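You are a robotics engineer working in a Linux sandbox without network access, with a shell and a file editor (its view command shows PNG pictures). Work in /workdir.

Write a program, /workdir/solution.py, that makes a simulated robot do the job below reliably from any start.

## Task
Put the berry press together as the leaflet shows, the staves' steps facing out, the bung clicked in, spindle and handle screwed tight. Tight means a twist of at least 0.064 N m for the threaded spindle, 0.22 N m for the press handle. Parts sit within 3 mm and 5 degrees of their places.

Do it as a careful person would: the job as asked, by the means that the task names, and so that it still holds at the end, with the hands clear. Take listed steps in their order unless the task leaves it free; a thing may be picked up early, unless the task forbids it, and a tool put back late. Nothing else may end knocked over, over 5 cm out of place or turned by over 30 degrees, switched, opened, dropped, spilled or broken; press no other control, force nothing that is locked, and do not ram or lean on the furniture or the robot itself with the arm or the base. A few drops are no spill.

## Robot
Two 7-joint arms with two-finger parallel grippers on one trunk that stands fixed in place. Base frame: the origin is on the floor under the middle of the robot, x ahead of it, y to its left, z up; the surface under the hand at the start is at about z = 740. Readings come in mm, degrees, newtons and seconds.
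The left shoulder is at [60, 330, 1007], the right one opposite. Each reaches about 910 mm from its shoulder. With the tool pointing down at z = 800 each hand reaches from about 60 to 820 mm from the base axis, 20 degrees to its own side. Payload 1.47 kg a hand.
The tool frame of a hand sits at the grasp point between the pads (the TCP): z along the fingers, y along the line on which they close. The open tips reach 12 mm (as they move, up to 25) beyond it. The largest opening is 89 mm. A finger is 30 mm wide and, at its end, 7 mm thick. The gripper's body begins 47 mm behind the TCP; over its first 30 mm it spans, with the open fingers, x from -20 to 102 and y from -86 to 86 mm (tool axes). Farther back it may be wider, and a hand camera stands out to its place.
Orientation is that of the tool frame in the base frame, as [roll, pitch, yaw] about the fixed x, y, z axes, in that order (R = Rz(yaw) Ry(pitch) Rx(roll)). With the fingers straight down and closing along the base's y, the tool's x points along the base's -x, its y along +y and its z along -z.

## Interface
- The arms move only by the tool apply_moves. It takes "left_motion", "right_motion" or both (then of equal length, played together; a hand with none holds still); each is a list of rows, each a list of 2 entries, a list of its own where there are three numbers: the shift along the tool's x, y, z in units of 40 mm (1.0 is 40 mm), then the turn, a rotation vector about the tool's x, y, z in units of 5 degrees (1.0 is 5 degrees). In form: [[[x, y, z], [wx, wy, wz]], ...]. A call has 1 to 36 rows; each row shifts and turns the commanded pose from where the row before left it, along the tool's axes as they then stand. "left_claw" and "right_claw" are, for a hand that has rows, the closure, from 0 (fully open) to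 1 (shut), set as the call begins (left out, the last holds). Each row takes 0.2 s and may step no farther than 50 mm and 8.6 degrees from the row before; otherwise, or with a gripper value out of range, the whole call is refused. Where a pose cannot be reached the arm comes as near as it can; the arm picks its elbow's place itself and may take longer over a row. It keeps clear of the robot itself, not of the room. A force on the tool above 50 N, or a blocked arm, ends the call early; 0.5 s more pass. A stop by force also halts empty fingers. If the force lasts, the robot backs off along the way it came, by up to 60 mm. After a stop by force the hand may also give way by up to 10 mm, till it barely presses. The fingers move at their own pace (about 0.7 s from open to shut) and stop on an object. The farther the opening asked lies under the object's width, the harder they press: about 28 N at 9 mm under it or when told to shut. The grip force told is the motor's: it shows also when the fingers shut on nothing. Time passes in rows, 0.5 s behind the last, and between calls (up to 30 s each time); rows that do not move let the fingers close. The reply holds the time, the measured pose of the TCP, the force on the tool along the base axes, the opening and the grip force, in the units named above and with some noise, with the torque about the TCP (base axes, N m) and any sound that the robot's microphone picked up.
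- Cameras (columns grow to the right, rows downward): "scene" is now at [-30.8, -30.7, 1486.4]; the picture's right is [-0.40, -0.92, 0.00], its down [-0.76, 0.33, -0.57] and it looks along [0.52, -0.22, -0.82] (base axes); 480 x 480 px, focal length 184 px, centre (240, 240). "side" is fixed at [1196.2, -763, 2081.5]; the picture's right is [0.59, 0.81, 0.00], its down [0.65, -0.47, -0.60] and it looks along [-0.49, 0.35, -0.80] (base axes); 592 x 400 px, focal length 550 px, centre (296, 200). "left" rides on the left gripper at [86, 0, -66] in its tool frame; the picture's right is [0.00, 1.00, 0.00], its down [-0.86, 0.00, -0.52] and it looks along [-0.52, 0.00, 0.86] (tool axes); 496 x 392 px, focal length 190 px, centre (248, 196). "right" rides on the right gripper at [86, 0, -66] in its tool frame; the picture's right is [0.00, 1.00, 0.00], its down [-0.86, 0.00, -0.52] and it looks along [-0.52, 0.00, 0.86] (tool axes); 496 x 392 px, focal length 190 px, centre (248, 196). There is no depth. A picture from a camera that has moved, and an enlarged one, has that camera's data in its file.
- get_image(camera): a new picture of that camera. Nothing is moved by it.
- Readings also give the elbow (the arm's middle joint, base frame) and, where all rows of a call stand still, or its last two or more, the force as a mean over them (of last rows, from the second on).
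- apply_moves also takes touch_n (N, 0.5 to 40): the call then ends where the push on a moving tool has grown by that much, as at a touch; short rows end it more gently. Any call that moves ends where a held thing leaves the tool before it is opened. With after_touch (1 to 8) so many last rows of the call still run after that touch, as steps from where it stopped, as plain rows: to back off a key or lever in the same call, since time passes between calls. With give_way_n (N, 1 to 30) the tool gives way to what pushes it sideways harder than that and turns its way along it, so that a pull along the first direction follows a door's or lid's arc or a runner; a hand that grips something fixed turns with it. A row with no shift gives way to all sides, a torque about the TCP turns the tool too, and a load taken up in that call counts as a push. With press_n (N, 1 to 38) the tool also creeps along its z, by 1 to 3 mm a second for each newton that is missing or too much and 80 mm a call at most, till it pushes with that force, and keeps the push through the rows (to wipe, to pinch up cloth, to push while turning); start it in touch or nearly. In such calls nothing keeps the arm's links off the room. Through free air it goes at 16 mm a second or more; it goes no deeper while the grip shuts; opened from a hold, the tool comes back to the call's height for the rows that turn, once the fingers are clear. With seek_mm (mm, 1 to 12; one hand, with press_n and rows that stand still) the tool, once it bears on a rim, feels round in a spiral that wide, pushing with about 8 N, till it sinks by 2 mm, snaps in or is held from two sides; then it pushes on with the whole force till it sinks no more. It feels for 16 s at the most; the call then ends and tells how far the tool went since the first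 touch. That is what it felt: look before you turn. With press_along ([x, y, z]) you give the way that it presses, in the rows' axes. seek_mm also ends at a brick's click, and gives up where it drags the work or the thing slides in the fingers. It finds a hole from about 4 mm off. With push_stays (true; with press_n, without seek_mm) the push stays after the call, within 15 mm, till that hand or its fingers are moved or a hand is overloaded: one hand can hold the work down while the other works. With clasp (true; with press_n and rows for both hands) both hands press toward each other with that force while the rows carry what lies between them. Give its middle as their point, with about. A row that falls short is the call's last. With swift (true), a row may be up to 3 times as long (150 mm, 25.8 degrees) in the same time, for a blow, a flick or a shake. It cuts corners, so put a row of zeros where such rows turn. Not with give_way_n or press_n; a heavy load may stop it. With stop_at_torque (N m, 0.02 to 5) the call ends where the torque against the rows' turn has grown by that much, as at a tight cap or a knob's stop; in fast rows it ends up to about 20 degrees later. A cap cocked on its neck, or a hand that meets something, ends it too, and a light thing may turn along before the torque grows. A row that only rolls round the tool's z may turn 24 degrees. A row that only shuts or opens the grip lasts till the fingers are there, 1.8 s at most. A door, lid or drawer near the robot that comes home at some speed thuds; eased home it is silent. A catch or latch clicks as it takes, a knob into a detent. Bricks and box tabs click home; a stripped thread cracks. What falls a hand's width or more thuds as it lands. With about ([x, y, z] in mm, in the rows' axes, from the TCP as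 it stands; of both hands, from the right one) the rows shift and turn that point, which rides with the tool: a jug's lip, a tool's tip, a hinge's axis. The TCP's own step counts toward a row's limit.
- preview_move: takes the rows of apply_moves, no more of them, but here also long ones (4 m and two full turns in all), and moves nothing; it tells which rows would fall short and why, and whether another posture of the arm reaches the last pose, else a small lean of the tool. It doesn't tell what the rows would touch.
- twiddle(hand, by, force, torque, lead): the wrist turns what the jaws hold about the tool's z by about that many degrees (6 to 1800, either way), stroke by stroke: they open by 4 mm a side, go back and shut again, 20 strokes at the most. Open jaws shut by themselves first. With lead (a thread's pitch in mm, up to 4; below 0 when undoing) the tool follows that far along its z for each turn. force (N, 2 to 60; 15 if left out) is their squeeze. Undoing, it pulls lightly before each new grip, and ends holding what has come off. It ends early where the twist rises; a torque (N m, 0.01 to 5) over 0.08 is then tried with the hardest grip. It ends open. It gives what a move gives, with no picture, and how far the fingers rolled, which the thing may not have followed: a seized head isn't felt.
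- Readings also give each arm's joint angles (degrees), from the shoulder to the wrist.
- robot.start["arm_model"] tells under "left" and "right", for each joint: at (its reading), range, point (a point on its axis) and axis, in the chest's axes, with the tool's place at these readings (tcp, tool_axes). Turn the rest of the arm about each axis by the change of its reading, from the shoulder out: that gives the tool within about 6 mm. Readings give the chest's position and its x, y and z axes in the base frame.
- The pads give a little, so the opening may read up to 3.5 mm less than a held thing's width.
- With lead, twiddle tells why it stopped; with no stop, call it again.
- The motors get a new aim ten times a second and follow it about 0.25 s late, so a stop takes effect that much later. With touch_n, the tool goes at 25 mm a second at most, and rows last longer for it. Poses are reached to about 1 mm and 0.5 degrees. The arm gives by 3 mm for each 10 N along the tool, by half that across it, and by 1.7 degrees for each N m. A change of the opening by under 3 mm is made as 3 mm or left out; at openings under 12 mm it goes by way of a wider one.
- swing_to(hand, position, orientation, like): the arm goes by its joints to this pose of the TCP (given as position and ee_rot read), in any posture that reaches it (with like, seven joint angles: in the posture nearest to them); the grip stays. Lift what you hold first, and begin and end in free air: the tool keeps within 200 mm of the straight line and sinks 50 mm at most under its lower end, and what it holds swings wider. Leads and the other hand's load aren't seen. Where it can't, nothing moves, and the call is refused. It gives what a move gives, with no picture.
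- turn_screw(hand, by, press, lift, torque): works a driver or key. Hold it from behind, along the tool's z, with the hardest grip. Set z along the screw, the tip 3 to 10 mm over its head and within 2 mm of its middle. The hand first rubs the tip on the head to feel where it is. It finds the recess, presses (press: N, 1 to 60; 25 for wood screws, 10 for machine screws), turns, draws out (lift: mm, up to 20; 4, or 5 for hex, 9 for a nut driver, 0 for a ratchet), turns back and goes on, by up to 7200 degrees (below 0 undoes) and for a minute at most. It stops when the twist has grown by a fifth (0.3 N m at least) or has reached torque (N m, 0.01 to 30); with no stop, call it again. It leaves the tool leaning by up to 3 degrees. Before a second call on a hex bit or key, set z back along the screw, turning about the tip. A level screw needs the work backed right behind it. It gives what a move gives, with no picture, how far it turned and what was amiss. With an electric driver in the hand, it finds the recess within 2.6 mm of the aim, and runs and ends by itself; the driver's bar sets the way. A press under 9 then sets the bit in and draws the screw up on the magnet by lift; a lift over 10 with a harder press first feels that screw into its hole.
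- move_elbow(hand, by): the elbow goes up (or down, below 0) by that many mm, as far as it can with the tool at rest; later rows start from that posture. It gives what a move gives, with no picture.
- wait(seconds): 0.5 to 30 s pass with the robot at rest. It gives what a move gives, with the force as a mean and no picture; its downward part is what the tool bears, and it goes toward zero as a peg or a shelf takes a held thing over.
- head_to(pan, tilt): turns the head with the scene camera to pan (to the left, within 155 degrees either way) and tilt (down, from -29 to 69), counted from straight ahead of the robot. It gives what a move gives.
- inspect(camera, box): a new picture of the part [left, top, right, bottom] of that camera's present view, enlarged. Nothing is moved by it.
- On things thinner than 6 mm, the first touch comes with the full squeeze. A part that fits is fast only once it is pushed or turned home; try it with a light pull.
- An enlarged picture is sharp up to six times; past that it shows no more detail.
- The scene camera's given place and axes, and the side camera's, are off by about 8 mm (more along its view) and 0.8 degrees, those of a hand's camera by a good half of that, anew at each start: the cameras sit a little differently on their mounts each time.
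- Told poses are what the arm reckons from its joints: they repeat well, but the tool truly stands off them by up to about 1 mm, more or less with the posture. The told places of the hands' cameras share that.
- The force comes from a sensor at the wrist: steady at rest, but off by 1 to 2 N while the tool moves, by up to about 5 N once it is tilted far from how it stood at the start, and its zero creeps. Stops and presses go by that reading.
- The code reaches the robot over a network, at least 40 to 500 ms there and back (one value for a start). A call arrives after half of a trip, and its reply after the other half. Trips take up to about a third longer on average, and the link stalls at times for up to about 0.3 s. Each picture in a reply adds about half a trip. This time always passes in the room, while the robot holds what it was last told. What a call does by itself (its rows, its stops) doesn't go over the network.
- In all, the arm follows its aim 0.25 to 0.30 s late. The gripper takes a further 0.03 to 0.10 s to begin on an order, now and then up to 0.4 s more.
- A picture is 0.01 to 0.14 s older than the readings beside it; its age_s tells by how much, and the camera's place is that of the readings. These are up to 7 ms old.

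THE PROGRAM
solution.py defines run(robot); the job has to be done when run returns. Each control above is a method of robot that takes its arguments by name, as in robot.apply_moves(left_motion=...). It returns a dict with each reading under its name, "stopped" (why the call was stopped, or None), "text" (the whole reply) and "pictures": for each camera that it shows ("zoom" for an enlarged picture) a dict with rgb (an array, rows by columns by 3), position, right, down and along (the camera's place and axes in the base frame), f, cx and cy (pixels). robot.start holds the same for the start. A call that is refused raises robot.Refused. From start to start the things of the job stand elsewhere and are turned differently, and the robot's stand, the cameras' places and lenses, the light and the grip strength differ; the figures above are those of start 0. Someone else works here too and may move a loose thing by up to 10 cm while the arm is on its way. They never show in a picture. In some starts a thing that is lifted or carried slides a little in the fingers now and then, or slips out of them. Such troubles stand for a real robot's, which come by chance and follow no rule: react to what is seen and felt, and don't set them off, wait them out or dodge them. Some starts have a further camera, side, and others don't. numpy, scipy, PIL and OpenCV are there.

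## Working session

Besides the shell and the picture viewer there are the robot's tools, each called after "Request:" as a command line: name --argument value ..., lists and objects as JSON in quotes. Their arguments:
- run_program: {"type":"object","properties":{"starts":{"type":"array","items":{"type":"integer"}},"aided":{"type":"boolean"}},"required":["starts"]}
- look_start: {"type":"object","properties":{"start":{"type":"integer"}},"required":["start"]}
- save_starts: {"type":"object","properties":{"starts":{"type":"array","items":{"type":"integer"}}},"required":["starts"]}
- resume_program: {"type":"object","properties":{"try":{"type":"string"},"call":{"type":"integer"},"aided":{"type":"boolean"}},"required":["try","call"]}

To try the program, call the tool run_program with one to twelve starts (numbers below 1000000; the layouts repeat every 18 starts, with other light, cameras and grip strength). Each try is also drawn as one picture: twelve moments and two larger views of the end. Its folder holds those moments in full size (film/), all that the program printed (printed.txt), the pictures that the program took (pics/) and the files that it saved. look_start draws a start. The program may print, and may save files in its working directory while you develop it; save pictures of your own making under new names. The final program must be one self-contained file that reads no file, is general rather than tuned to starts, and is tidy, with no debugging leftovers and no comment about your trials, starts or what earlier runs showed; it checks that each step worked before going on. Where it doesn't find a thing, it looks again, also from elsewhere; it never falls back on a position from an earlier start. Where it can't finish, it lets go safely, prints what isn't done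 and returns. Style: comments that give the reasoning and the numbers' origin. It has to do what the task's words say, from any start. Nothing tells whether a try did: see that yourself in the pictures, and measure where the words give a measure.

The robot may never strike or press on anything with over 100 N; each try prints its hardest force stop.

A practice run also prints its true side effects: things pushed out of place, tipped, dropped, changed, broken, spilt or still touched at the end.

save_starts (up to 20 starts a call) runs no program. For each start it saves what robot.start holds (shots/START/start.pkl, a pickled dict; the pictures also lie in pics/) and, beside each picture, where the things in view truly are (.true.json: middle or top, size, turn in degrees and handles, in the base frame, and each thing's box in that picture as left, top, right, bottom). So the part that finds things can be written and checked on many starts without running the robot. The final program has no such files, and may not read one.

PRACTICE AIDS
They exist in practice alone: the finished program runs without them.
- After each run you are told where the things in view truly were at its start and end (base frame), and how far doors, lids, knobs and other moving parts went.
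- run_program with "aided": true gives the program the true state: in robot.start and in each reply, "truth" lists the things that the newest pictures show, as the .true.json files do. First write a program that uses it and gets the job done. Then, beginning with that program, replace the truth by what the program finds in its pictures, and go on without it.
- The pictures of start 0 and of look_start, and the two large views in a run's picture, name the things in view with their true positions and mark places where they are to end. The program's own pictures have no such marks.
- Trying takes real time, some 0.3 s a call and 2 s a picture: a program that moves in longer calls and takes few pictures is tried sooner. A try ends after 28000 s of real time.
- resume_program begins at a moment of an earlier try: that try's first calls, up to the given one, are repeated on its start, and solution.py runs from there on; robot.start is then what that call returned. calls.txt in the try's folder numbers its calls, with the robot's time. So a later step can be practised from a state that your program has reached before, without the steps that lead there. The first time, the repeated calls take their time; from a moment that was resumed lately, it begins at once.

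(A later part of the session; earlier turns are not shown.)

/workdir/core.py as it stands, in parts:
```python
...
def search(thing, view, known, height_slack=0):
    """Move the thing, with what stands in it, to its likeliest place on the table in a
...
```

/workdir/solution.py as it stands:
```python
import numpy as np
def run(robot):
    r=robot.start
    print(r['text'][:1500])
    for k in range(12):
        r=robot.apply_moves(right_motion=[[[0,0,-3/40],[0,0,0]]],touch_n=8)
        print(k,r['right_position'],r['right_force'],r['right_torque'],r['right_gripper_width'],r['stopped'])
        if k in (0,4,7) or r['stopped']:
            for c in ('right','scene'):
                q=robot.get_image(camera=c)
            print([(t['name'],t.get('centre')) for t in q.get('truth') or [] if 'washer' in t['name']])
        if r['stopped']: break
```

```bash
cd /workdir; cp dev/solution_047.py solution.py; grep -A48 "===== stave 2 " runs/047_start240/log.txt | cut -c1-150; echo; grep -A48 "===== stave 10 " runs/047_start242/log.txt | cut -c1-150
```

```text
    [90] ===== stave 2 974.1
    [90] pick stave [624.72 126.37 798.3 ] left grip 89 cost 0.3 10.68 [531.64  42.74 853.  ] yaw [0. 0. 0.] 119.47
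    [91] sight 0.78 [ 0.17 -0.76  0.  ] 0.4
    [91] lookalike stave [0.79, 0.52]
    [91] gripped 9.1 [ 0.3 -0.1  0.4] [0.68 0.4 ]
    [91] lifted stave [-0.4  0.2 -0.6] [-0.1  0.1 -0.2] None
    [91] deliver [531.2   42.62 852.5 ] 10.68 [ 0.35 -0.2   0.  ] 181.4
    [92] held 0.74 [-0.   -1.04  5.62] [-0. -0. -0.] [0.64, 0.74, 0.73, 0.72, 0.67]
    [92] set down 1.19 [0.2 0.  0.5]
    [92] pick stave [530.14  40.14 792.3 ] right grip 89 cost 0.34 1.8 direct yaw [0. 0. 0.] 111.68
    [92] swung [-30.3, -31.8, -4.9, 126.6, -2.8, 85.2, -84.1] None
    [93] sight 0.87 [-0.26 -1.22 -0.  ] 0.1
    [93] lookalike stave [0.87, 0.59]
    [93] gripped 9.1 [ 0.1 -0.2  0.2] [0.61 0.3 ]
    [93] lifted stave [ 0.1  0.  -0.4] [ 0.2 -0.2 -0.2] None
    [93] deliver seat 1.85 [-0.28 -0.04 -0.  ] 129.02
    [94] held 0.82 [ 0.   -0.32 -0.67] [ 0. -0. -0.] [0.82, 0.81, 0.56, 0.79, 0.66]
    [95] press 0.85 [ 605.46 -150.    740.  ] 0.03
    [96] press 0.89 [ 605.8  -149.86  740.  ] 0.02
    [96] insert [0. 0.] 19.17 [-0.1 -0.2 -0.4] [-0.17  0.51]
    [96] insert [1.4 0. ] 20.27 [ 0.2 -0.3  0.2] [1.73 0.21]
    [96] insert [0.7 1.2] 20.17 [ 0.1 -0.4 -0.3] [0.43 1.61]
    [96] insert [-0.7  1.2] 19.87 [ 0.8 -0.6  0.4] [-0.47  1.31]
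    [96] insert [-1.4  0. ] 19.87 [-0.1 -0.2 -0.4] [-1.57  0.11]
    [96] insert [-0.7 -1.2] 19.57 [ 1.3  1.  -1. ] [-1.07 -0.99]
    [96] insert [ 0.7 -1.2] 20.57 [ 0.2 -0.3  0. ] [ 2.03 -0.89]
    [96] insert [2.8 0. ] 20.27 [ 0.2 -0.3  0.2] [ 3.13 -0.69]
    [96] insert [2.3 1.6] 20.67 [ 0.1 -0.5  0.2] [2.03 0.91]
    [96] insert [0.9 2.7] 20.47 [ 0.  -0.6  0.1] [0.93 1.41]
    [96] insert [-0.9  2.7] 20.37 [ 0.2 -0.3 -0.2] [-1.07  3.21]
    [96] insert [-2.3  1.6] 20.37 [ 0.3 -0.1  0.1] [-2.07  1.01]
    [96] insert [-2.8  0. ] 20.37 [0.6 0.6 0.8] [-2.37  0.81]
    [96] insert [-2.3 -1.6] 22.07 [ 0.3 -0.1  0.1] [-1.57 -1.09]
    [96] insert [-0.9 -2.7] 22.07 [ 0.1 -0.2  0. ] [-0.37 -2.09]
    [96] insert [ 0.9 -2.7] 20.47 [1.3 0.7 0.7] [ 0.93 -1.89]
    [96] insert [ 2.3 -1.6] 20.17 [ 0.2 -0.2  0. ] [ 3.33 -1.29]
Setback in fitting stave 2: stave 2 would not enter its seat.
    [108] deliver seat 2.01 [-0.28 -0.04 -0.  ] 129.05
    [109] held 0.81 [-0.    0.24 -0.01] [0. 0. 0.] [0.81, 0.8, 0.49, 0.78, 0.73]
    [110] press 0.84 [ 605.26 -150.23  740.  ] 0.03
    [111] press 0.89 [ 605.47 -149.86  740.  ] 0.07
    [111] insert [0. 0.] 0.08 [0.  0.  2.4] [-0.21  0.14]
    [112] seated stave 0.81 1.24 0.58 [-0.3  -0.07  0.36]
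    [112] ===== stave 3 1208.1
    [112] pick stave [683.54  81.91 798.3 ] left grip 89 cost 3.26 10.26 [531.64  42.74 853.  ] yaw [0. 0. 0.] 121.24
    [112] swung [-30.4, -31.9, -4.9, 126.6, -2.6, 85.2, -84.1] None
    [113] sight 0.82 [-0.24 -1.23  0.  ] 0.02
    [113] lookalike stave [0.82, 0.52]
    [113] gripped 8.8 [ 0.2 -0.1  0.3] [0.35 0.05]

    [95] ===== stave 10 1132.1
    [95] pick stave [546.58 216.7  798.3 ] left grip 89 cost 0.31 10.4 [452.74 -28.36 853.  ] yaw [0. 0. 0.] 117.59
    [95] swung [-30.0, -31.9, -5.1, 126.6, -2.8, 85.3, -84.1] None
    [96] sight 0.82 [ 0.07 -0.25 -0.  ] 0.14
    [96] lookalike stave [0.83, 0.52]
    [96] gripped 9.3 [-0.5  0.1  0. ] [0.77 0.5 ]
    [96] lifted stave [ 0.   0.1 -0.3] [-0.5  0.2 -0.3] None
    [96] deliver [452.87 -28.64 853.7 ] 10.4 [0.35 0.2  0.  ] 162.69
    [97] held 0.79 [-0.   -0.06  2.41] [-0. -0.  0.] [0.79, 0.79, 0.58, 0.77, 0.71]
    [97] set down 1.29 [-0.3  0.2  0.4]
    [97] pick stave [450.14 -29.86 792.3 ] right grip 0 cost 0.41 1.8 direct yaw [-0. -0. -0.] 262.47
    [97] swung [-30.1, -32.0, -5.0, 126.8, -2.8, 85.1, -84.1] None
    [98] sight 0.84 [-0.24  0.3   0.  ] 0.18
    [98] lookalike stave [0.84, 0.55]
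    [98] gripped 9.0 [-0.8  0.1  0.4] [0.95 0.22]
    [98] lifted stave [ 0.1  0.  -0.2] [-0.7  0.1  0.2] None
    [98] deliver seat 2.27 [0. 0. 0.] 231.96
    [99] held 0.74 [ 0.   -0.43 -0.95] [-0.  0.  0.] [0.74, 0.56, 0.53, 0.71, 0.66]
    [100] press 0.8 [ 505.02 -200.24  740.  ] 0.02
    [101] press 0.77 [ 505.43 -200.02  740.  ] 0.14
    [101] insert [0. 0.] 20.15 [-0.6  0.   0.2] [0.05 0.6 ]
    [101] insert [1.4 0. ] 19.95 [-1.1 -0.2  0.5] [1.25 0.7 ]
    [101] insert [0.7 1.2] 19.95 [-0.9 -0.1 -0.2] [0.65 0.9 ]
    [101] insert [-0.7  1.2] 20.35 [-0.2  0.   0. ] [0.05 1.4 ]
    [101] insert [-1.4  0. ] 21.35 [-0.4 -0.5  0.5] [-1.25  0.9 ]
    [101] insert [-0.7 -1.2] 20.85 [-0.5  0.   0.5] [-0.15 -1.1 ]
    [101] insert [ 0.7 -1.2] 20.85 [-0.5 -0.2  0. ] [ 0.85 -1.  ]
    [101] insert [2.8 0. ] 21.25 [-0.9  0.   0.1] [2.55 0.4 ]
    [101] insert [2.3 1.6] 21.55 [-0.7 -0.1 -0.2] [2.95 1.7 ]
    [101] insert [0.9 2.7] 20.65 [-0.7 -0.4  0. ] [1.05 2.4 ]
    [101] insert [-0.9  2.7] 19.55 [-0.6 -0.6 -0.5] [-0.45  2.2 ]
    [101] insert [-2.3  1.6] 21.25 [ 0.4 -0.4  0.8] [-1.45  2.1 ]
    [101] insert [-2.8  0. ] 21.05 [ 0.1 -0.3  0.6] [-2.35 -0.6 ]
    [101] insert [-2.3 -1.6] 20.75 [-0.4 -0.2  0.7] [-1.75 -1.5 ]
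    [101] insert [-0.9 -2.7] 20.65 [-0.9 -0.1  0.8] [-1.25 -2.9 ]
    [101] insert [ 0.9 -2.7] 21.45 [-0.6 -0.3  0.3] [ 1.15 -2.6 ]
    [101] insert [ 2.3 -1.6] 21.75 [-1.1  0.2  0.7] [ 2.85 -1.5 ]
Setback in fitting stave 10: stave 10 would not enter its seat.
    [113] find handle [0.0, 0.32] [ 626.48 -843.77  753.  ] [0. 0. 1.] [1. 0. 0.]
    [113] deliver seat 2.01 [0. 0. 0.] 232.25
    [114] held 0.75 [-0.06 -0.72  0.62] [ 0.   -0.62  0.  ] [0.72, 0.71, 0.46, 0.75, 0.7]
    [115] press 0.79 [ 505.25 -200.29  740.  ] 0.04
    [116] press 0.76 [ 505.09 -199.75  740.  ] 0.13
    [116] insert [0. 0.] 0.03 [-0.3  0.6  1. ] [-0.16  0.35]
    [117] seated stave 0.81 1.86 0.73 [ 0.45 -0.04  0.24]
    [117] ===== the hoop 1364.2
    [117] pick hoop [ 651.88 -446.6   748.45] right grip 0 cost 0.06 2.15 direct yaw [0. 0. 0.] 167.61
    [118] sight 0.77 [ 0.14 -0.07  0.  ] 0.12
    [118] gripped 16.0 [-1.   0.   0.8] [1.07 0.53]
```

```bash
cd /workdir; python3 - <<'E'
import glob,re,collections
c=collections.Counter()
for f in sorted(glob.glob('runs/047*/log.txt')+glob.glob('runs/032*/log.txt')):
    seat=None;run=[]
    def flush():
        global run
        if run:
            k=re.sub(r'\d+','',seat).strip()
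            c[k,len(run)]+=1
            if len(run)>1 and k=='stave': print(f[5:17],seat,len(run),run[0][-50:],'|',run[-1][-58:])
        run=[]
    for l in open(f):
        m=re.search(r'===== (.*) [\d.]+$',l)
        if m: flush();seat=m.group(1)
        elif '] insert' in l: run.append(l.strip())
        elif 'pushed' in l or 'rolled' in l or 'pulled' in l: pass
        else: flush()
for k in sorted(c): print(k,c[k])
E
```

```text
032_start228 stave 1 3 nsert [0. 0.] 18.75 [ 0.   0.3 -0.4] [-0.13  0.18] | [135] insert [0.7 1.2] 19.65 [0.4 0.1 0. ] [-0.33  1.28]
032_start228 stave 9 2 nsert [0. 0.] 18.31 [-0.2 -0.6  1. ] [-0.28  0.02] | 236] insert [1.4 0. ] -0.39 [-0.6  0.1  1. ] [ 0.62 -0.88]
032_start229 stave 3 3 nsert [0. 0.] 22.88 [-0.7  0.7  0.7] [-0.02 -0.06] | [203] insert [0.7 1.2] 3.48 [-0.9  0.2 -0.1] [0.08 0.84]
032_start229 stave 4 4 nsert [0. 0.] 18.73 [-0.9  0.1  0.1] [ 0.36 -0.29] | [208] insert [-0.7  1.2] -0.17 [0.  0.1 0. ] [-0.74  0.91]
032_start229 stave 7 6  insert [0. 0.] 20.91 [-1.1  0.1  0.6] [0.61 0.05] | 23] insert [-0.7 -1.2] 1.11 [-0.5  0.5  0.6] [-0.19 -1.25]
032_start229 stave 8 2 nsert [0. 0.] 19.94 [-0.9  0.5  0. ] [ 0.38 -0.13] | [228] insert [1.4 0. ] 2.34 [-1.9  0.4 -0.1] [0.68 0.37]
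032_start231 stave 4 4 nsert [0. 0.] 19.61 [-0.1 -0.2  0.5] [-0.43 -0.05] | [110] insert [-0.7  1.2] 0.61 [ 0.  -0.7  0.9] [0.27 1.35]
032_start232 stave 1 5  insert [0. 0.] 18.48 [-0.5 -0.4 -0.1] [0.61 0.25] | 14] insert [-1.4  0. ] 3.58 [-0.2 -1.2 -0.3] [-0.89 -0.15]
032_start232 stave 2 11  insert [0. 0.] 20.55 [-0.8  0.1 -1. ] [0.14 0.44] | 9] insert [-0.9  2.7] 20.35 [-0.9 -0.1 -0.5] [-0.86  2.14]
032_start232 stave 4 5  insert [0. 0.] 19.04 [-0.7  0.4  0.2] [0.11 0.61] | 9] insert [-1.4  0. ] -0.66 [-0.1  0.2  0.3] [-1.09  0.21]
032_start232 stave 6 14 nsert [0. 0.] 19.78 [-0.1  0.3 -0.5] [-0.47 -0.08] | [171] insert [-2.3 -1.6] -0.12 [0.  1.  0.5] [-1.17 -0.98]
032_start232 stave 9 4 nsert [0. 0.] 19.05 [ 0.1  0.1 -0.3] [-0.26  0.06] | 90] insert [-0.7  1.2] 0.35 [ 0.  -0.5  0.9] [-1.06  1.16]
032_start232 stave 10 5 nsert [0. 0.] 19.47 [-0.2  0.1  0. ] [ 0.18 -0.42] | 7] insert [-1.4  0. ] -0.33 [ 0.1 -0.1  0.8] [-1.02 -0.02]
032_start233 stave 5 6 nsert [0. 0.] 21.18 [ 0.5 -0.4 -1. ] [ 0.39 -0.26] | 65] insert [-0.7 -1.2] 1.88 [ 0.6 -0.2 -0.2] [-0.81 -0.76]
032_start234 stave 5 2 nsert [0. 0.] 18.67 [ 0.6  0.1 -0.1] [-0.25  0.04] | [155] insert [1.4 0. ] -0.03 [-0.1  0.1  0.7] [1.75 0.44]
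032_start234 stave 7 3 insert [0. 0.] 19.7 [-0.2  0.2  0.3] [ 0.   -0.31] | [165] insert [0.7 1.2] 0.6 [ 0.6 -0.3  0.5] [0.2  0.69]
032_start234 stave 8 3 insert [0. 0.] 19.5 [ 0.6 -0.1 -0.1] [ 0.01 -0.36] | [170] insert [0.7 1.2] 0.4 [ 0.6 -0.4  0.6] [0.31 0.94]
032_start234 stave 10 3 0] insert [0. 0.] 18.6 [0.6 0.  0.5] [-0.02  0.71] | [180] insert [0.7 1.2] 8.6 [-0.1 -2.2  0.5] [0.48 1.11]
032_start235 stave 4 4  insert [0. 0.] 19.82 [-0.2  0.4 -0.4] [0.24 0.33] | 4] insert [-0.7  1.2] -0.28 [-0.3  0.3  0.2] [-0.56  0.83]
032_start235 stave 7 4 nsert [0. 0.] 22.67 [ 0.8 -1.3 -1.1] [-0.83  0.24] | 9] insert [-0.7  1.2] 12.37 [-0.4  0.4 -1. ] [-0.53  0.84]
032_start235 stave 10 5 insert [0. 0.] 19.1 [-0.5 -0.4 -0.6] [ 0.29 -0.39] | 23] insert [-1.4  0. ] 14.3 [ 0.  -0.2 -0.5] [-1.41 -0.19]
032_start236 stave 3 4 nsert [0. 0.] 20.68 [ 0.  -1.5 -0.8] [ 0.41 -0.43] | 74] insert [-0.7  1.2] 0.98 [-0.3 -1.1 -0.6] [-1.09  0.97]
032_start236 stave 6 3 nsert [0. 0.] 20.59 [-0.3 -1.  -0.5] [-0.18  0.69] | [89] insert [0.7 1.2] 1.39 [ 0.  -1.2 -0.1] [0.32 0.79]
032_start236 stave 7 5 nsert [0. 0.] 19.49 [-0.1 -0.9 -0.6] [-0.09 -0.32] | 94] insert [-1.4  0. ] 7.49 [ 1.4 -1.1 -1.4] [-1.29 -0.62]
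032_start236 stave 8 4 nsert [0. 0.] 19.09 [-0.5 -0.9 -0.5] [-0.09  0.38] | 19] insert [-0.7  1.2] 2.39 [-0.8 -2.1 -0.9] [-1.09  1.28]
047_start240 stave 2 17 nsert [0. 0.] 19.17 [-0.1 -0.2 -0.4] [-0.17  0.51] | 6] insert [ 2.3 -1.6] 20.17 [ 0.2 -0.2  0. ] [ 3.33 -1.29]
047_start240 stave 4 5 nsert [0. 0.] 19.71 [ 0.2 -0.1 -0.2] [-0.12  0.13] | [125] insert [-1.4  0. ] 0.31 [0.  0.  0.3] [-0.92  0.03]
047_start240 stave 6 7 nsert [0. 0.] 19.22 [-0.1 -0.3  0. ] [ 0.74 -0.8 ] | 9] insert [ 0.7 -1.2] -0.18 [-0.2  0.   0.6] [ 0.14 -0.6 ]
047_start240 stave 9 6  insert [0. 0.] 19.26 [-0.4 -0.3  0.1] [0.18 0.14] | [160] insert [-0.7 -1.2] 0.46 [0.5 0.  1.3] [-0.22 -1.36]
047_start242 stave 4 3 nsert [0. 0.] 19.64 [-0.4  0.   0.2] [-0.92  0.28] | [63] insert [0.7 1.2] 0.24 [-0.2 -0.1  0.6] [0.68 0.78]
047_start242 stave 5 2 nsert [0. 0.] 20.72 [-0.6 -0.3  0.4] [ 0.05 -0.26] | [68] insert [1.4 0. ] 1.22 [-0.2  0.   1.2] [0.55 0.04]
047_start242 stave 6 5 nsert [0. 0.] 19.14 [-0.7  0.   0.2] [-0.65  0.09] | 3] insert [-1.4  0. ] -0.66 [-0.3 -0.2  0.4] [-0.95  0.79]
047_start242 stave 7 5 insert [0. 0.] 18.7 [-0.5  0.2 -0.3] [ 0.04 -0.78] | [80] insert [-1.4  0. ] 4.4 [ 0.  -0.6  0.2] [-1.16  0.62]
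047_start242 stave 8 5 nsert [0. 0.] 19.53 [-0.4  0.4 -0.5] [-0.26 -0.31] | 87] insert [-1.4  0. ] 4.93 [-0.2 -0.1  0.6] [-0.96  0.09]
047_start242 stave 10 17  insert [0. 0.] 20.15 [-0.6  0.   0.2] [0.05 0.6 ] | 1] insert [ 2.3 -1.6] 21.75 [-1.1  0.2  0.7] [ 2.85 -1.5 ]
047_start243 stave 1 3 nsert [0. 0.] 18.11 [ 0.2 -0.1 -0.2] [-0.41 -0.07] | [48] insert [0.7 1.2] 18.41 [-0.1  0.  -0.1] [0.09 0.93]
047_start243 stave 4 4  insert [0. 0.] 20.21 [ 0.4 -0.2  0.5] [0.03 0.05] | 69] insert [-0.7  1.2] 1.21 [ 0.6 -0.4  1.2] [-0.27  1.35]
047_start243 stave 6 4 nsert [0. 0.] 19.61 [ 0.3 -1.   0.4] [-0.73  0.48] | [83] insert [-0.7  1.2] 0.41 [ 0.1 -1.8  1. ] [0.27 1.08]
047_start243 stave 9 5 nsert [0. 0.] 18.03 [-0.3 -0.7  0.2] [-0.6  -0.02] | 4] insert [-1.4  0. ] -0.57 [ 0.4 -0.5  1.2] [-1.5  -0.22]
047_start244 stave 4 3  insert [0. 0.] 20.83 [ 0.1  0.1 -0.3] [0.84 0.35] | [54] insert [0.7 1.2] 1.03 [ 0.  -0.2  0.4] [1.04 0.75]
047_start244 stave 5 4 nsert [0. 0.] 20.14 [-0.2 -0.1 -0.3] [ 0.05 -0.55] | 59] insert [-0.7  1.2] 0.24 [-0.2  0.1  0.5] [-0.75  1.05]
047_start244 stave 8 2 nsert [0. 0.] 20.12 [ 0.  -0.1 -0.3] [ 0.23 -0.07] | [74] insert [1.4 0. ] 0.52 [ 0.  -0.6  0.2] [0.93 0.43]
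047_start245 stave 6 2 nsert [0. 0.] 20.52 [-0.9 -0.2 -1. ] [ 0.07 -0.16] | [67] insert [1.4 0. ] 15.52 [-1.1 -0.1 -0.9] [ 0.87 -0.36]
047_start247 stave 3 2 nsert [0. 0.] 20.17 [ 0.2 -0.4  0.3] [ 0.89 -0.08] | [64] insert [1.4 0. ] 5.87 [-0.7 -0.2 -0.5] [0.79 0.42]
047_start247 stave 6 5 nsert [0. 0.] 20.32 [ 0.2 -0.2  0.2] [-0.31 -0.18] | 79] insert [-1.4  0. ] 0.72 [-0.2 -1.3  1. ] [-0.61 -0.88]
047_start247 stave 10 2 ] insert [0. 0.] 21.42 [0.3 0.  0. ] [ 0.23 -0.69] | [107] insert [1.4 0. ] 1.72 [0.3 0.2 1.3] [ 1.33 -0.29]
047_start248 stave 9 4  insert [0. 0.] 20.85 [ 0.3 -0.2 -1.1] [0.72 0.74] | 91] insert [-0.7  1.2] 1.35 [ 0.  -0.4 -0.2] [-0.08  0.84]
047_start249 stave 3 2 nsert [0. 0.] 19.19 [ 0.1  0.4 -0.1] [ 0.83 -0.24] | [61] insert [1.4 0. ] 10.09 [-0.3  0.1 -0.1] [ 0.13 -0.04]
047_start249 stave 4 4 nsert [0. 0.] 18.66 [ 0.3 -0.4  0.2] [-0.47  1.21] | [68] insert [-0.7  1.2] -0.44 [0.5 0.3 0.5] [-0.17  0.81]
047_start249 stave 5 5  insert [0. 0.] 19.36 [-0.1  0.4  0.3] [0.09 0.21] | [75] insert [-1.4  0. ] -0.24 [0.3 0.1 0.3] [-1.11 -0.79]
047_start249 stave 6 3 ] insert [0. 0.] 19.88 [0.1 0.6 0. ] [-0.36  0.29] | [82] insert [0.7 1.2] 0.48 [-0.4  0.6  0.6] [0.44 0.69]
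047_start249 stave 8 3  insert [0. 0.] 20.11 [ 0.   0.1 -0.4] [0.35 0.1 ] | [96] insert [0.7 1.2] 1.01 [-0.2  0.7  0. ] [0.85 0.4 ]
047_start250 stave 1 2 nsert [0. 0.] 18.54 [ 0.2  0.  -0.2] [-0.07  0.52] | [47] insert [1.4 0. ] 0.04 [-0.1 -0.4  0.2] [1.23 0.42]
047_start250 stave 4 3  insert [0. 0.] 21.83 [-0.1 -0.5 -0.7] [0.06 0.19] | [62] insert [0.7 1.2] 1.83 [ 0.1 -0.3 -0.4] [0.36 1.09]
047_start250 stave 5 4 nsert [0. 0.] 19.66 [-0.3  0.  -0.6] [-0.23  0.06] | 67] insert [-0.7  1.2] 0.26 [ 0.4  0.2 -0.1] [-0.33  0.96]
047_start250 stave 6 6  insert [0. 0.] 18.81 [ 0.1 -1.2 -1.1] [0.34 0.07] | 4] insert [-0.7 -1.2] 17.71 [-0.2 -0.1 -0.4] [-0.46 -1.13]
047_start251 stave 2 4 nsert [0. 0.] 19.68 [-0.6  1.3 -1.2] [-0.31  0.66] | [63] insert [-0.7  1.2] 0.88 [-1.2  1.1 -0.8] [0.19 1.76]
047_start251 stave 3 4 insert [0. 0.] 18.2 [-0.8  1.3 -1.4] [-0.38  0.27] | 68] insert [-0.7  1.2] -0.5 [-1.1  0.6 -0.9] [-1.38  0.87]
047_start251 stave 4 3 nsert [0. 0.] 18.89 [-1.2  1.2 -1.5] [-0.03  0.81] | [73] insert [0.7 1.2] 10.49 [-1.2  1.  -1.6] [0.27 0.81]
047_start251 stave 5 5 nsert [0. 0.] 19.47 [-1.2  1.2 -1.7] [ 0.17 -0.88] | 78] insert [-1.4  0. ] 0.77 [-0.9  0.5 -1. ] [-0.53  0.22]
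047_start251 stave 8 5 nsert [0. 0.] 19.22 [-0.6  1.2 -1.3] [ 0.29 -0.54] | 93] insert [-1.4  0. ] 5.42 [ 0.7  1.  -2.1] [-1.01  0.26]
047_start251 stave 10 5  insert [0. 0.] 19.33 [-0.7  1.3 -1.9] [0.34 0.04] | 5] insert [-1.4  0. ] -0.17 [-0.2  1.4 -1.8] [-1.06 -0.56]
('stave', 1) 150
('stave', 2) 10
('stave', 3) 13
('stave', 4) 15
('stave', 5) 15
('stave', 6) 4
('stave', 7) 1
('stave', 11) 1
('stave', 14) 1
('stave', 17) 2
('the bung', 1) 19
('the bung', 3) 1
('the bung', 17) 1
('the handle', 1) 17
('the hoop', 1) 20
('the lower block', 1) 20
('the plate', 1) 16
('the plate', 3) 1
('the plate', 4) 1
('the plate', 5) 2
('the plate', 6) 3
('the spindle', 1) 21
('the upper block', 1) 17
('the washer', 1) 13
('the washer', 4) 2
('the washer', 5) 2
```

```bash
cd /workdir; cat dev/mock.py | head -70; ls dev/det*.pkl; grep -h "deliver \[" runs/047*/log.txt | sed 's/.*deliver \[ *//' | awk '{print int($1/20)*20}' | sort -n | uniq -c
```

```text
"""kinematic smoke test of the job flow (no vision, no physics)"""
from off import *
import os
class Refused(Exception): pass
class Pic:
    def __init__(s,arm): s.arm=arm;s.camera=arm.camera()
class Robot:
    Refused=Refused
    def __init__(s,n):
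        s.start=pickle.load(open('/workdir/shots/%d/start.pkl'%n,'rb'));s.st={k:v for k,v in s.start.items() if k!='pictures'};s.calls=0;s.t=0;s.pull=0
    def apply_moves(s,**o):
        s.calls+=1;s.st['stopped']=None;s.st['text']=''
        for side in('left','right'):
            rows=o.get(side+'_motion')
            if not rows: continue
            assert len(rows)<=36
            arm=getattr(s.job,side);T=arm.tool
            for a,b in rows:
                assert np.linalg.norm(a)*40<=50 and np.linalg.norm(b)*5<=8.6,(a,b)
                T=T@shift(*np.array(a)*40)@turn(*np.array(b)*5)
                if arm.strain(T)==np.inf and np.linalg.norm(arm.wrist(T))>648: print('   UNREACH',side,T[:3,3],arm.split(T))
                sp=s.job.planner(arm.load or s.job.part).spare(arm,T,arm.opening) if os.environ.get('C') else 0
                if sp<-1: print('   COLL',side,T[:3,3],sp)
            s.t+=0.5+0.2*len(rows)
            if o.get('touch_n') in (1.5,2.0,2.5): T=raised(T,{1.5:4,2.0:5,2.5:2}[o['touch_n']])
            s.st[side+'_position']=T[:3,3].tolist();s.st[side+'_ee_rot']=Rotation.from_matrix(T[:3,:3]).as_euler('xyz',degrees=True).tolist()
            j=list(s.st[side+'_joint angles']);j[6]=(arm.split(T)[1]-180)*arm.sign;s.st[side+'_joint angles']=j;s.st[side+'_elbow']=[0,0,2000]
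            s.st[side+'_force']=[0,0,-5 if s.pull==1 else 0];s.pull-=1
            if 'stop_at_torque' in o: s.pull=1
            elif 'press_n' in o and o['press_n']>20: s.st['text']='heard: snap'
            c=o.get(side+'_claw')
            if c is not None:
                f=sys._getframe();g=None
                while f:
                    if f.f_code.co_name=='take': g=f.f_locals['grip']
                    f=f.f_back
                s.st[side+'_gripper_width']=g.width if c==1 and g else 88.8*(1-c)
        s.st['time']=s.t
        return dict(s.st)
    def preview_move(s,**o): s.calls+=1;return dict(text='every row is in reach')
    def move_elbow(s,**o): return dict(s.st)
    def swing_to(s,hand,**o):
        s.st[hand+'_joint angles']=list(o['like']);j=s.st[hand+'_joint angles'];arm=getattr(s.job,hand);j[6]=(arm.split(arm.tool)[1]-180)*arm.sign;return dict(s.st)
    def twiddle(s,**o):
        p=s.job.part;home=41.5 if p.kind is SPINDLE else 133.2
        s.st['right_position']=list(np.array(s.st['right_position'])-(0,0,p.local[2,3]-home))
        s.st['text']='stopped: the twist at the wrist rose to the torque asked for';return dict(s.st)
core.fit=lambda *a,**k:0.8
core.Arm.picture=lambda s,box=None:Pic(s)
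core.Job.calibrate=lambda s,a:None
core.choose_lookalike=lambda *a:0.8
def bearings(job):
    K={k.name:k for k in (BASE,RACK,LEAFLET,HOLDER,STAND,BUNG,PLATE,SPINDLE,STAVE,HOOP,BLOCK,WASHER,HANDLE)}
    job.robot.job=job;job.right.calibrated=True;job.bearings=False
    for arm in job.left,job.right: arm.move(raised(arm.tool, HIGH - arm.tool[2, 3]))
    job.things=[Thing(K[name],pose) for name,pose in pickle.load(open('/workdir/dev/det%d.pkl'%n,'rb'))[1]]
    job.base=job.things[0];b=job.base.pose[:2,3];job.area=(b+(-249,-643),(915,b[1]+643));job.base.pose[2,3]=740
    return True
core.Job.get_bearings=bearings
core.Job.see_from_above=lambda s,p,sp:p.pose
if not os.environ.get('V'): core.trace=lambda *a:None
for n in map(int,sys.argv[1:]):
    r=Robot(n);t0=time.time();core.run(r);print('start',n,'calls',r.calls,'time',round(r.t),'cpu',round(time.time()-t0))
dev/det1.pkl
dev/det12.pkl
dev/det13.pkl
dev/det2.pkl
dev/det3.pkl
dev/det5.pkl
dev/det6.pkl
dev/det7.pkl
dev/det8.pkl
dev/det9.pkl
      5 240
      5 260
      3 280
      5 300
      2 320
      2 340
     10 360
      6 380
      6 400
     12 420
     16 440
      9 460
      7 480
     10 520
      1 540
      1 580
      1 600
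      1 680
```

```bash
cd /workdir; ./build.sh >/dev/null; cat build.sh; (V=1 python3 dev/mock.py 1 2 3 5 6 > /tmp/a1.txt &  V=1 python3 dev/mock.py 7 8 9 12 13 > /tmp/a2.txt; wait); cat /tmp/a1.txt /tmp/a2.txt > /tmp/before.txt; grep "deliver \[\|^start\|Setb\|Giv" /tmp/before.txt | sed 's/ *deliver \[ *//' | awk '/^start|Setb|Giv/{print; next}{printf "%d ", $1}'; cat dev/ed.py
```

```text
#!/bin/bash
cd /workdir; cat src/*.py > core.py; cat core.py "$@" > solution.py; python3 -c "import ast;ast.parse(open('solution.py').read())"
535 375 555 start 1 calls 461 time 749 cpu 19
356 350 401 436 start 2 calls 486 time 795 cpu 18
328 410 353 410 start 3 calls 487 time 796 cpu 5
331 392 406 start 5 calls 467 time 771 cpu 4
391 527 527 527 527 532 532 532 532 532 406 start 6 calls 627 time 1049 cpu 10
300 491 491 491 491 469 start 7 calls 527 time 865 cpu 7
363 451 451 426 start 8 calls 486 time 785 cpu 5
391 358 417 358 358 383 382 382 382 382 496 start 9 calls 623 time 1054 cpu 9
475 450 557 461 458 461 461 461 461 685 start 12 calls 596 time 1001 cpu 24
595 601 262 315 start 13 calls 483 time 798 cpu 23
A='/workdir/src/a_geometry.py';B='/workdir/src/b_parts.py';C='/workdir/src/c_arm.py';D='/workdir/src/d_vision.py';E='/workdir/src/e_plan.py';F='/workdir/src/f_job.py'
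def sub(f,a,b,n=1):
    s=open(f).read(); assert a in s,(f,a); open(f,'w').write(s.replace(a,b) if n==0 else s.replace(a,b,n))
def cut(f,a,b,new):
    s=open(f).read(); i=s.index(a); j=s.index(b,i) if b else len(s); open(f,'w').write(s[:i]+new+s[j:])
```

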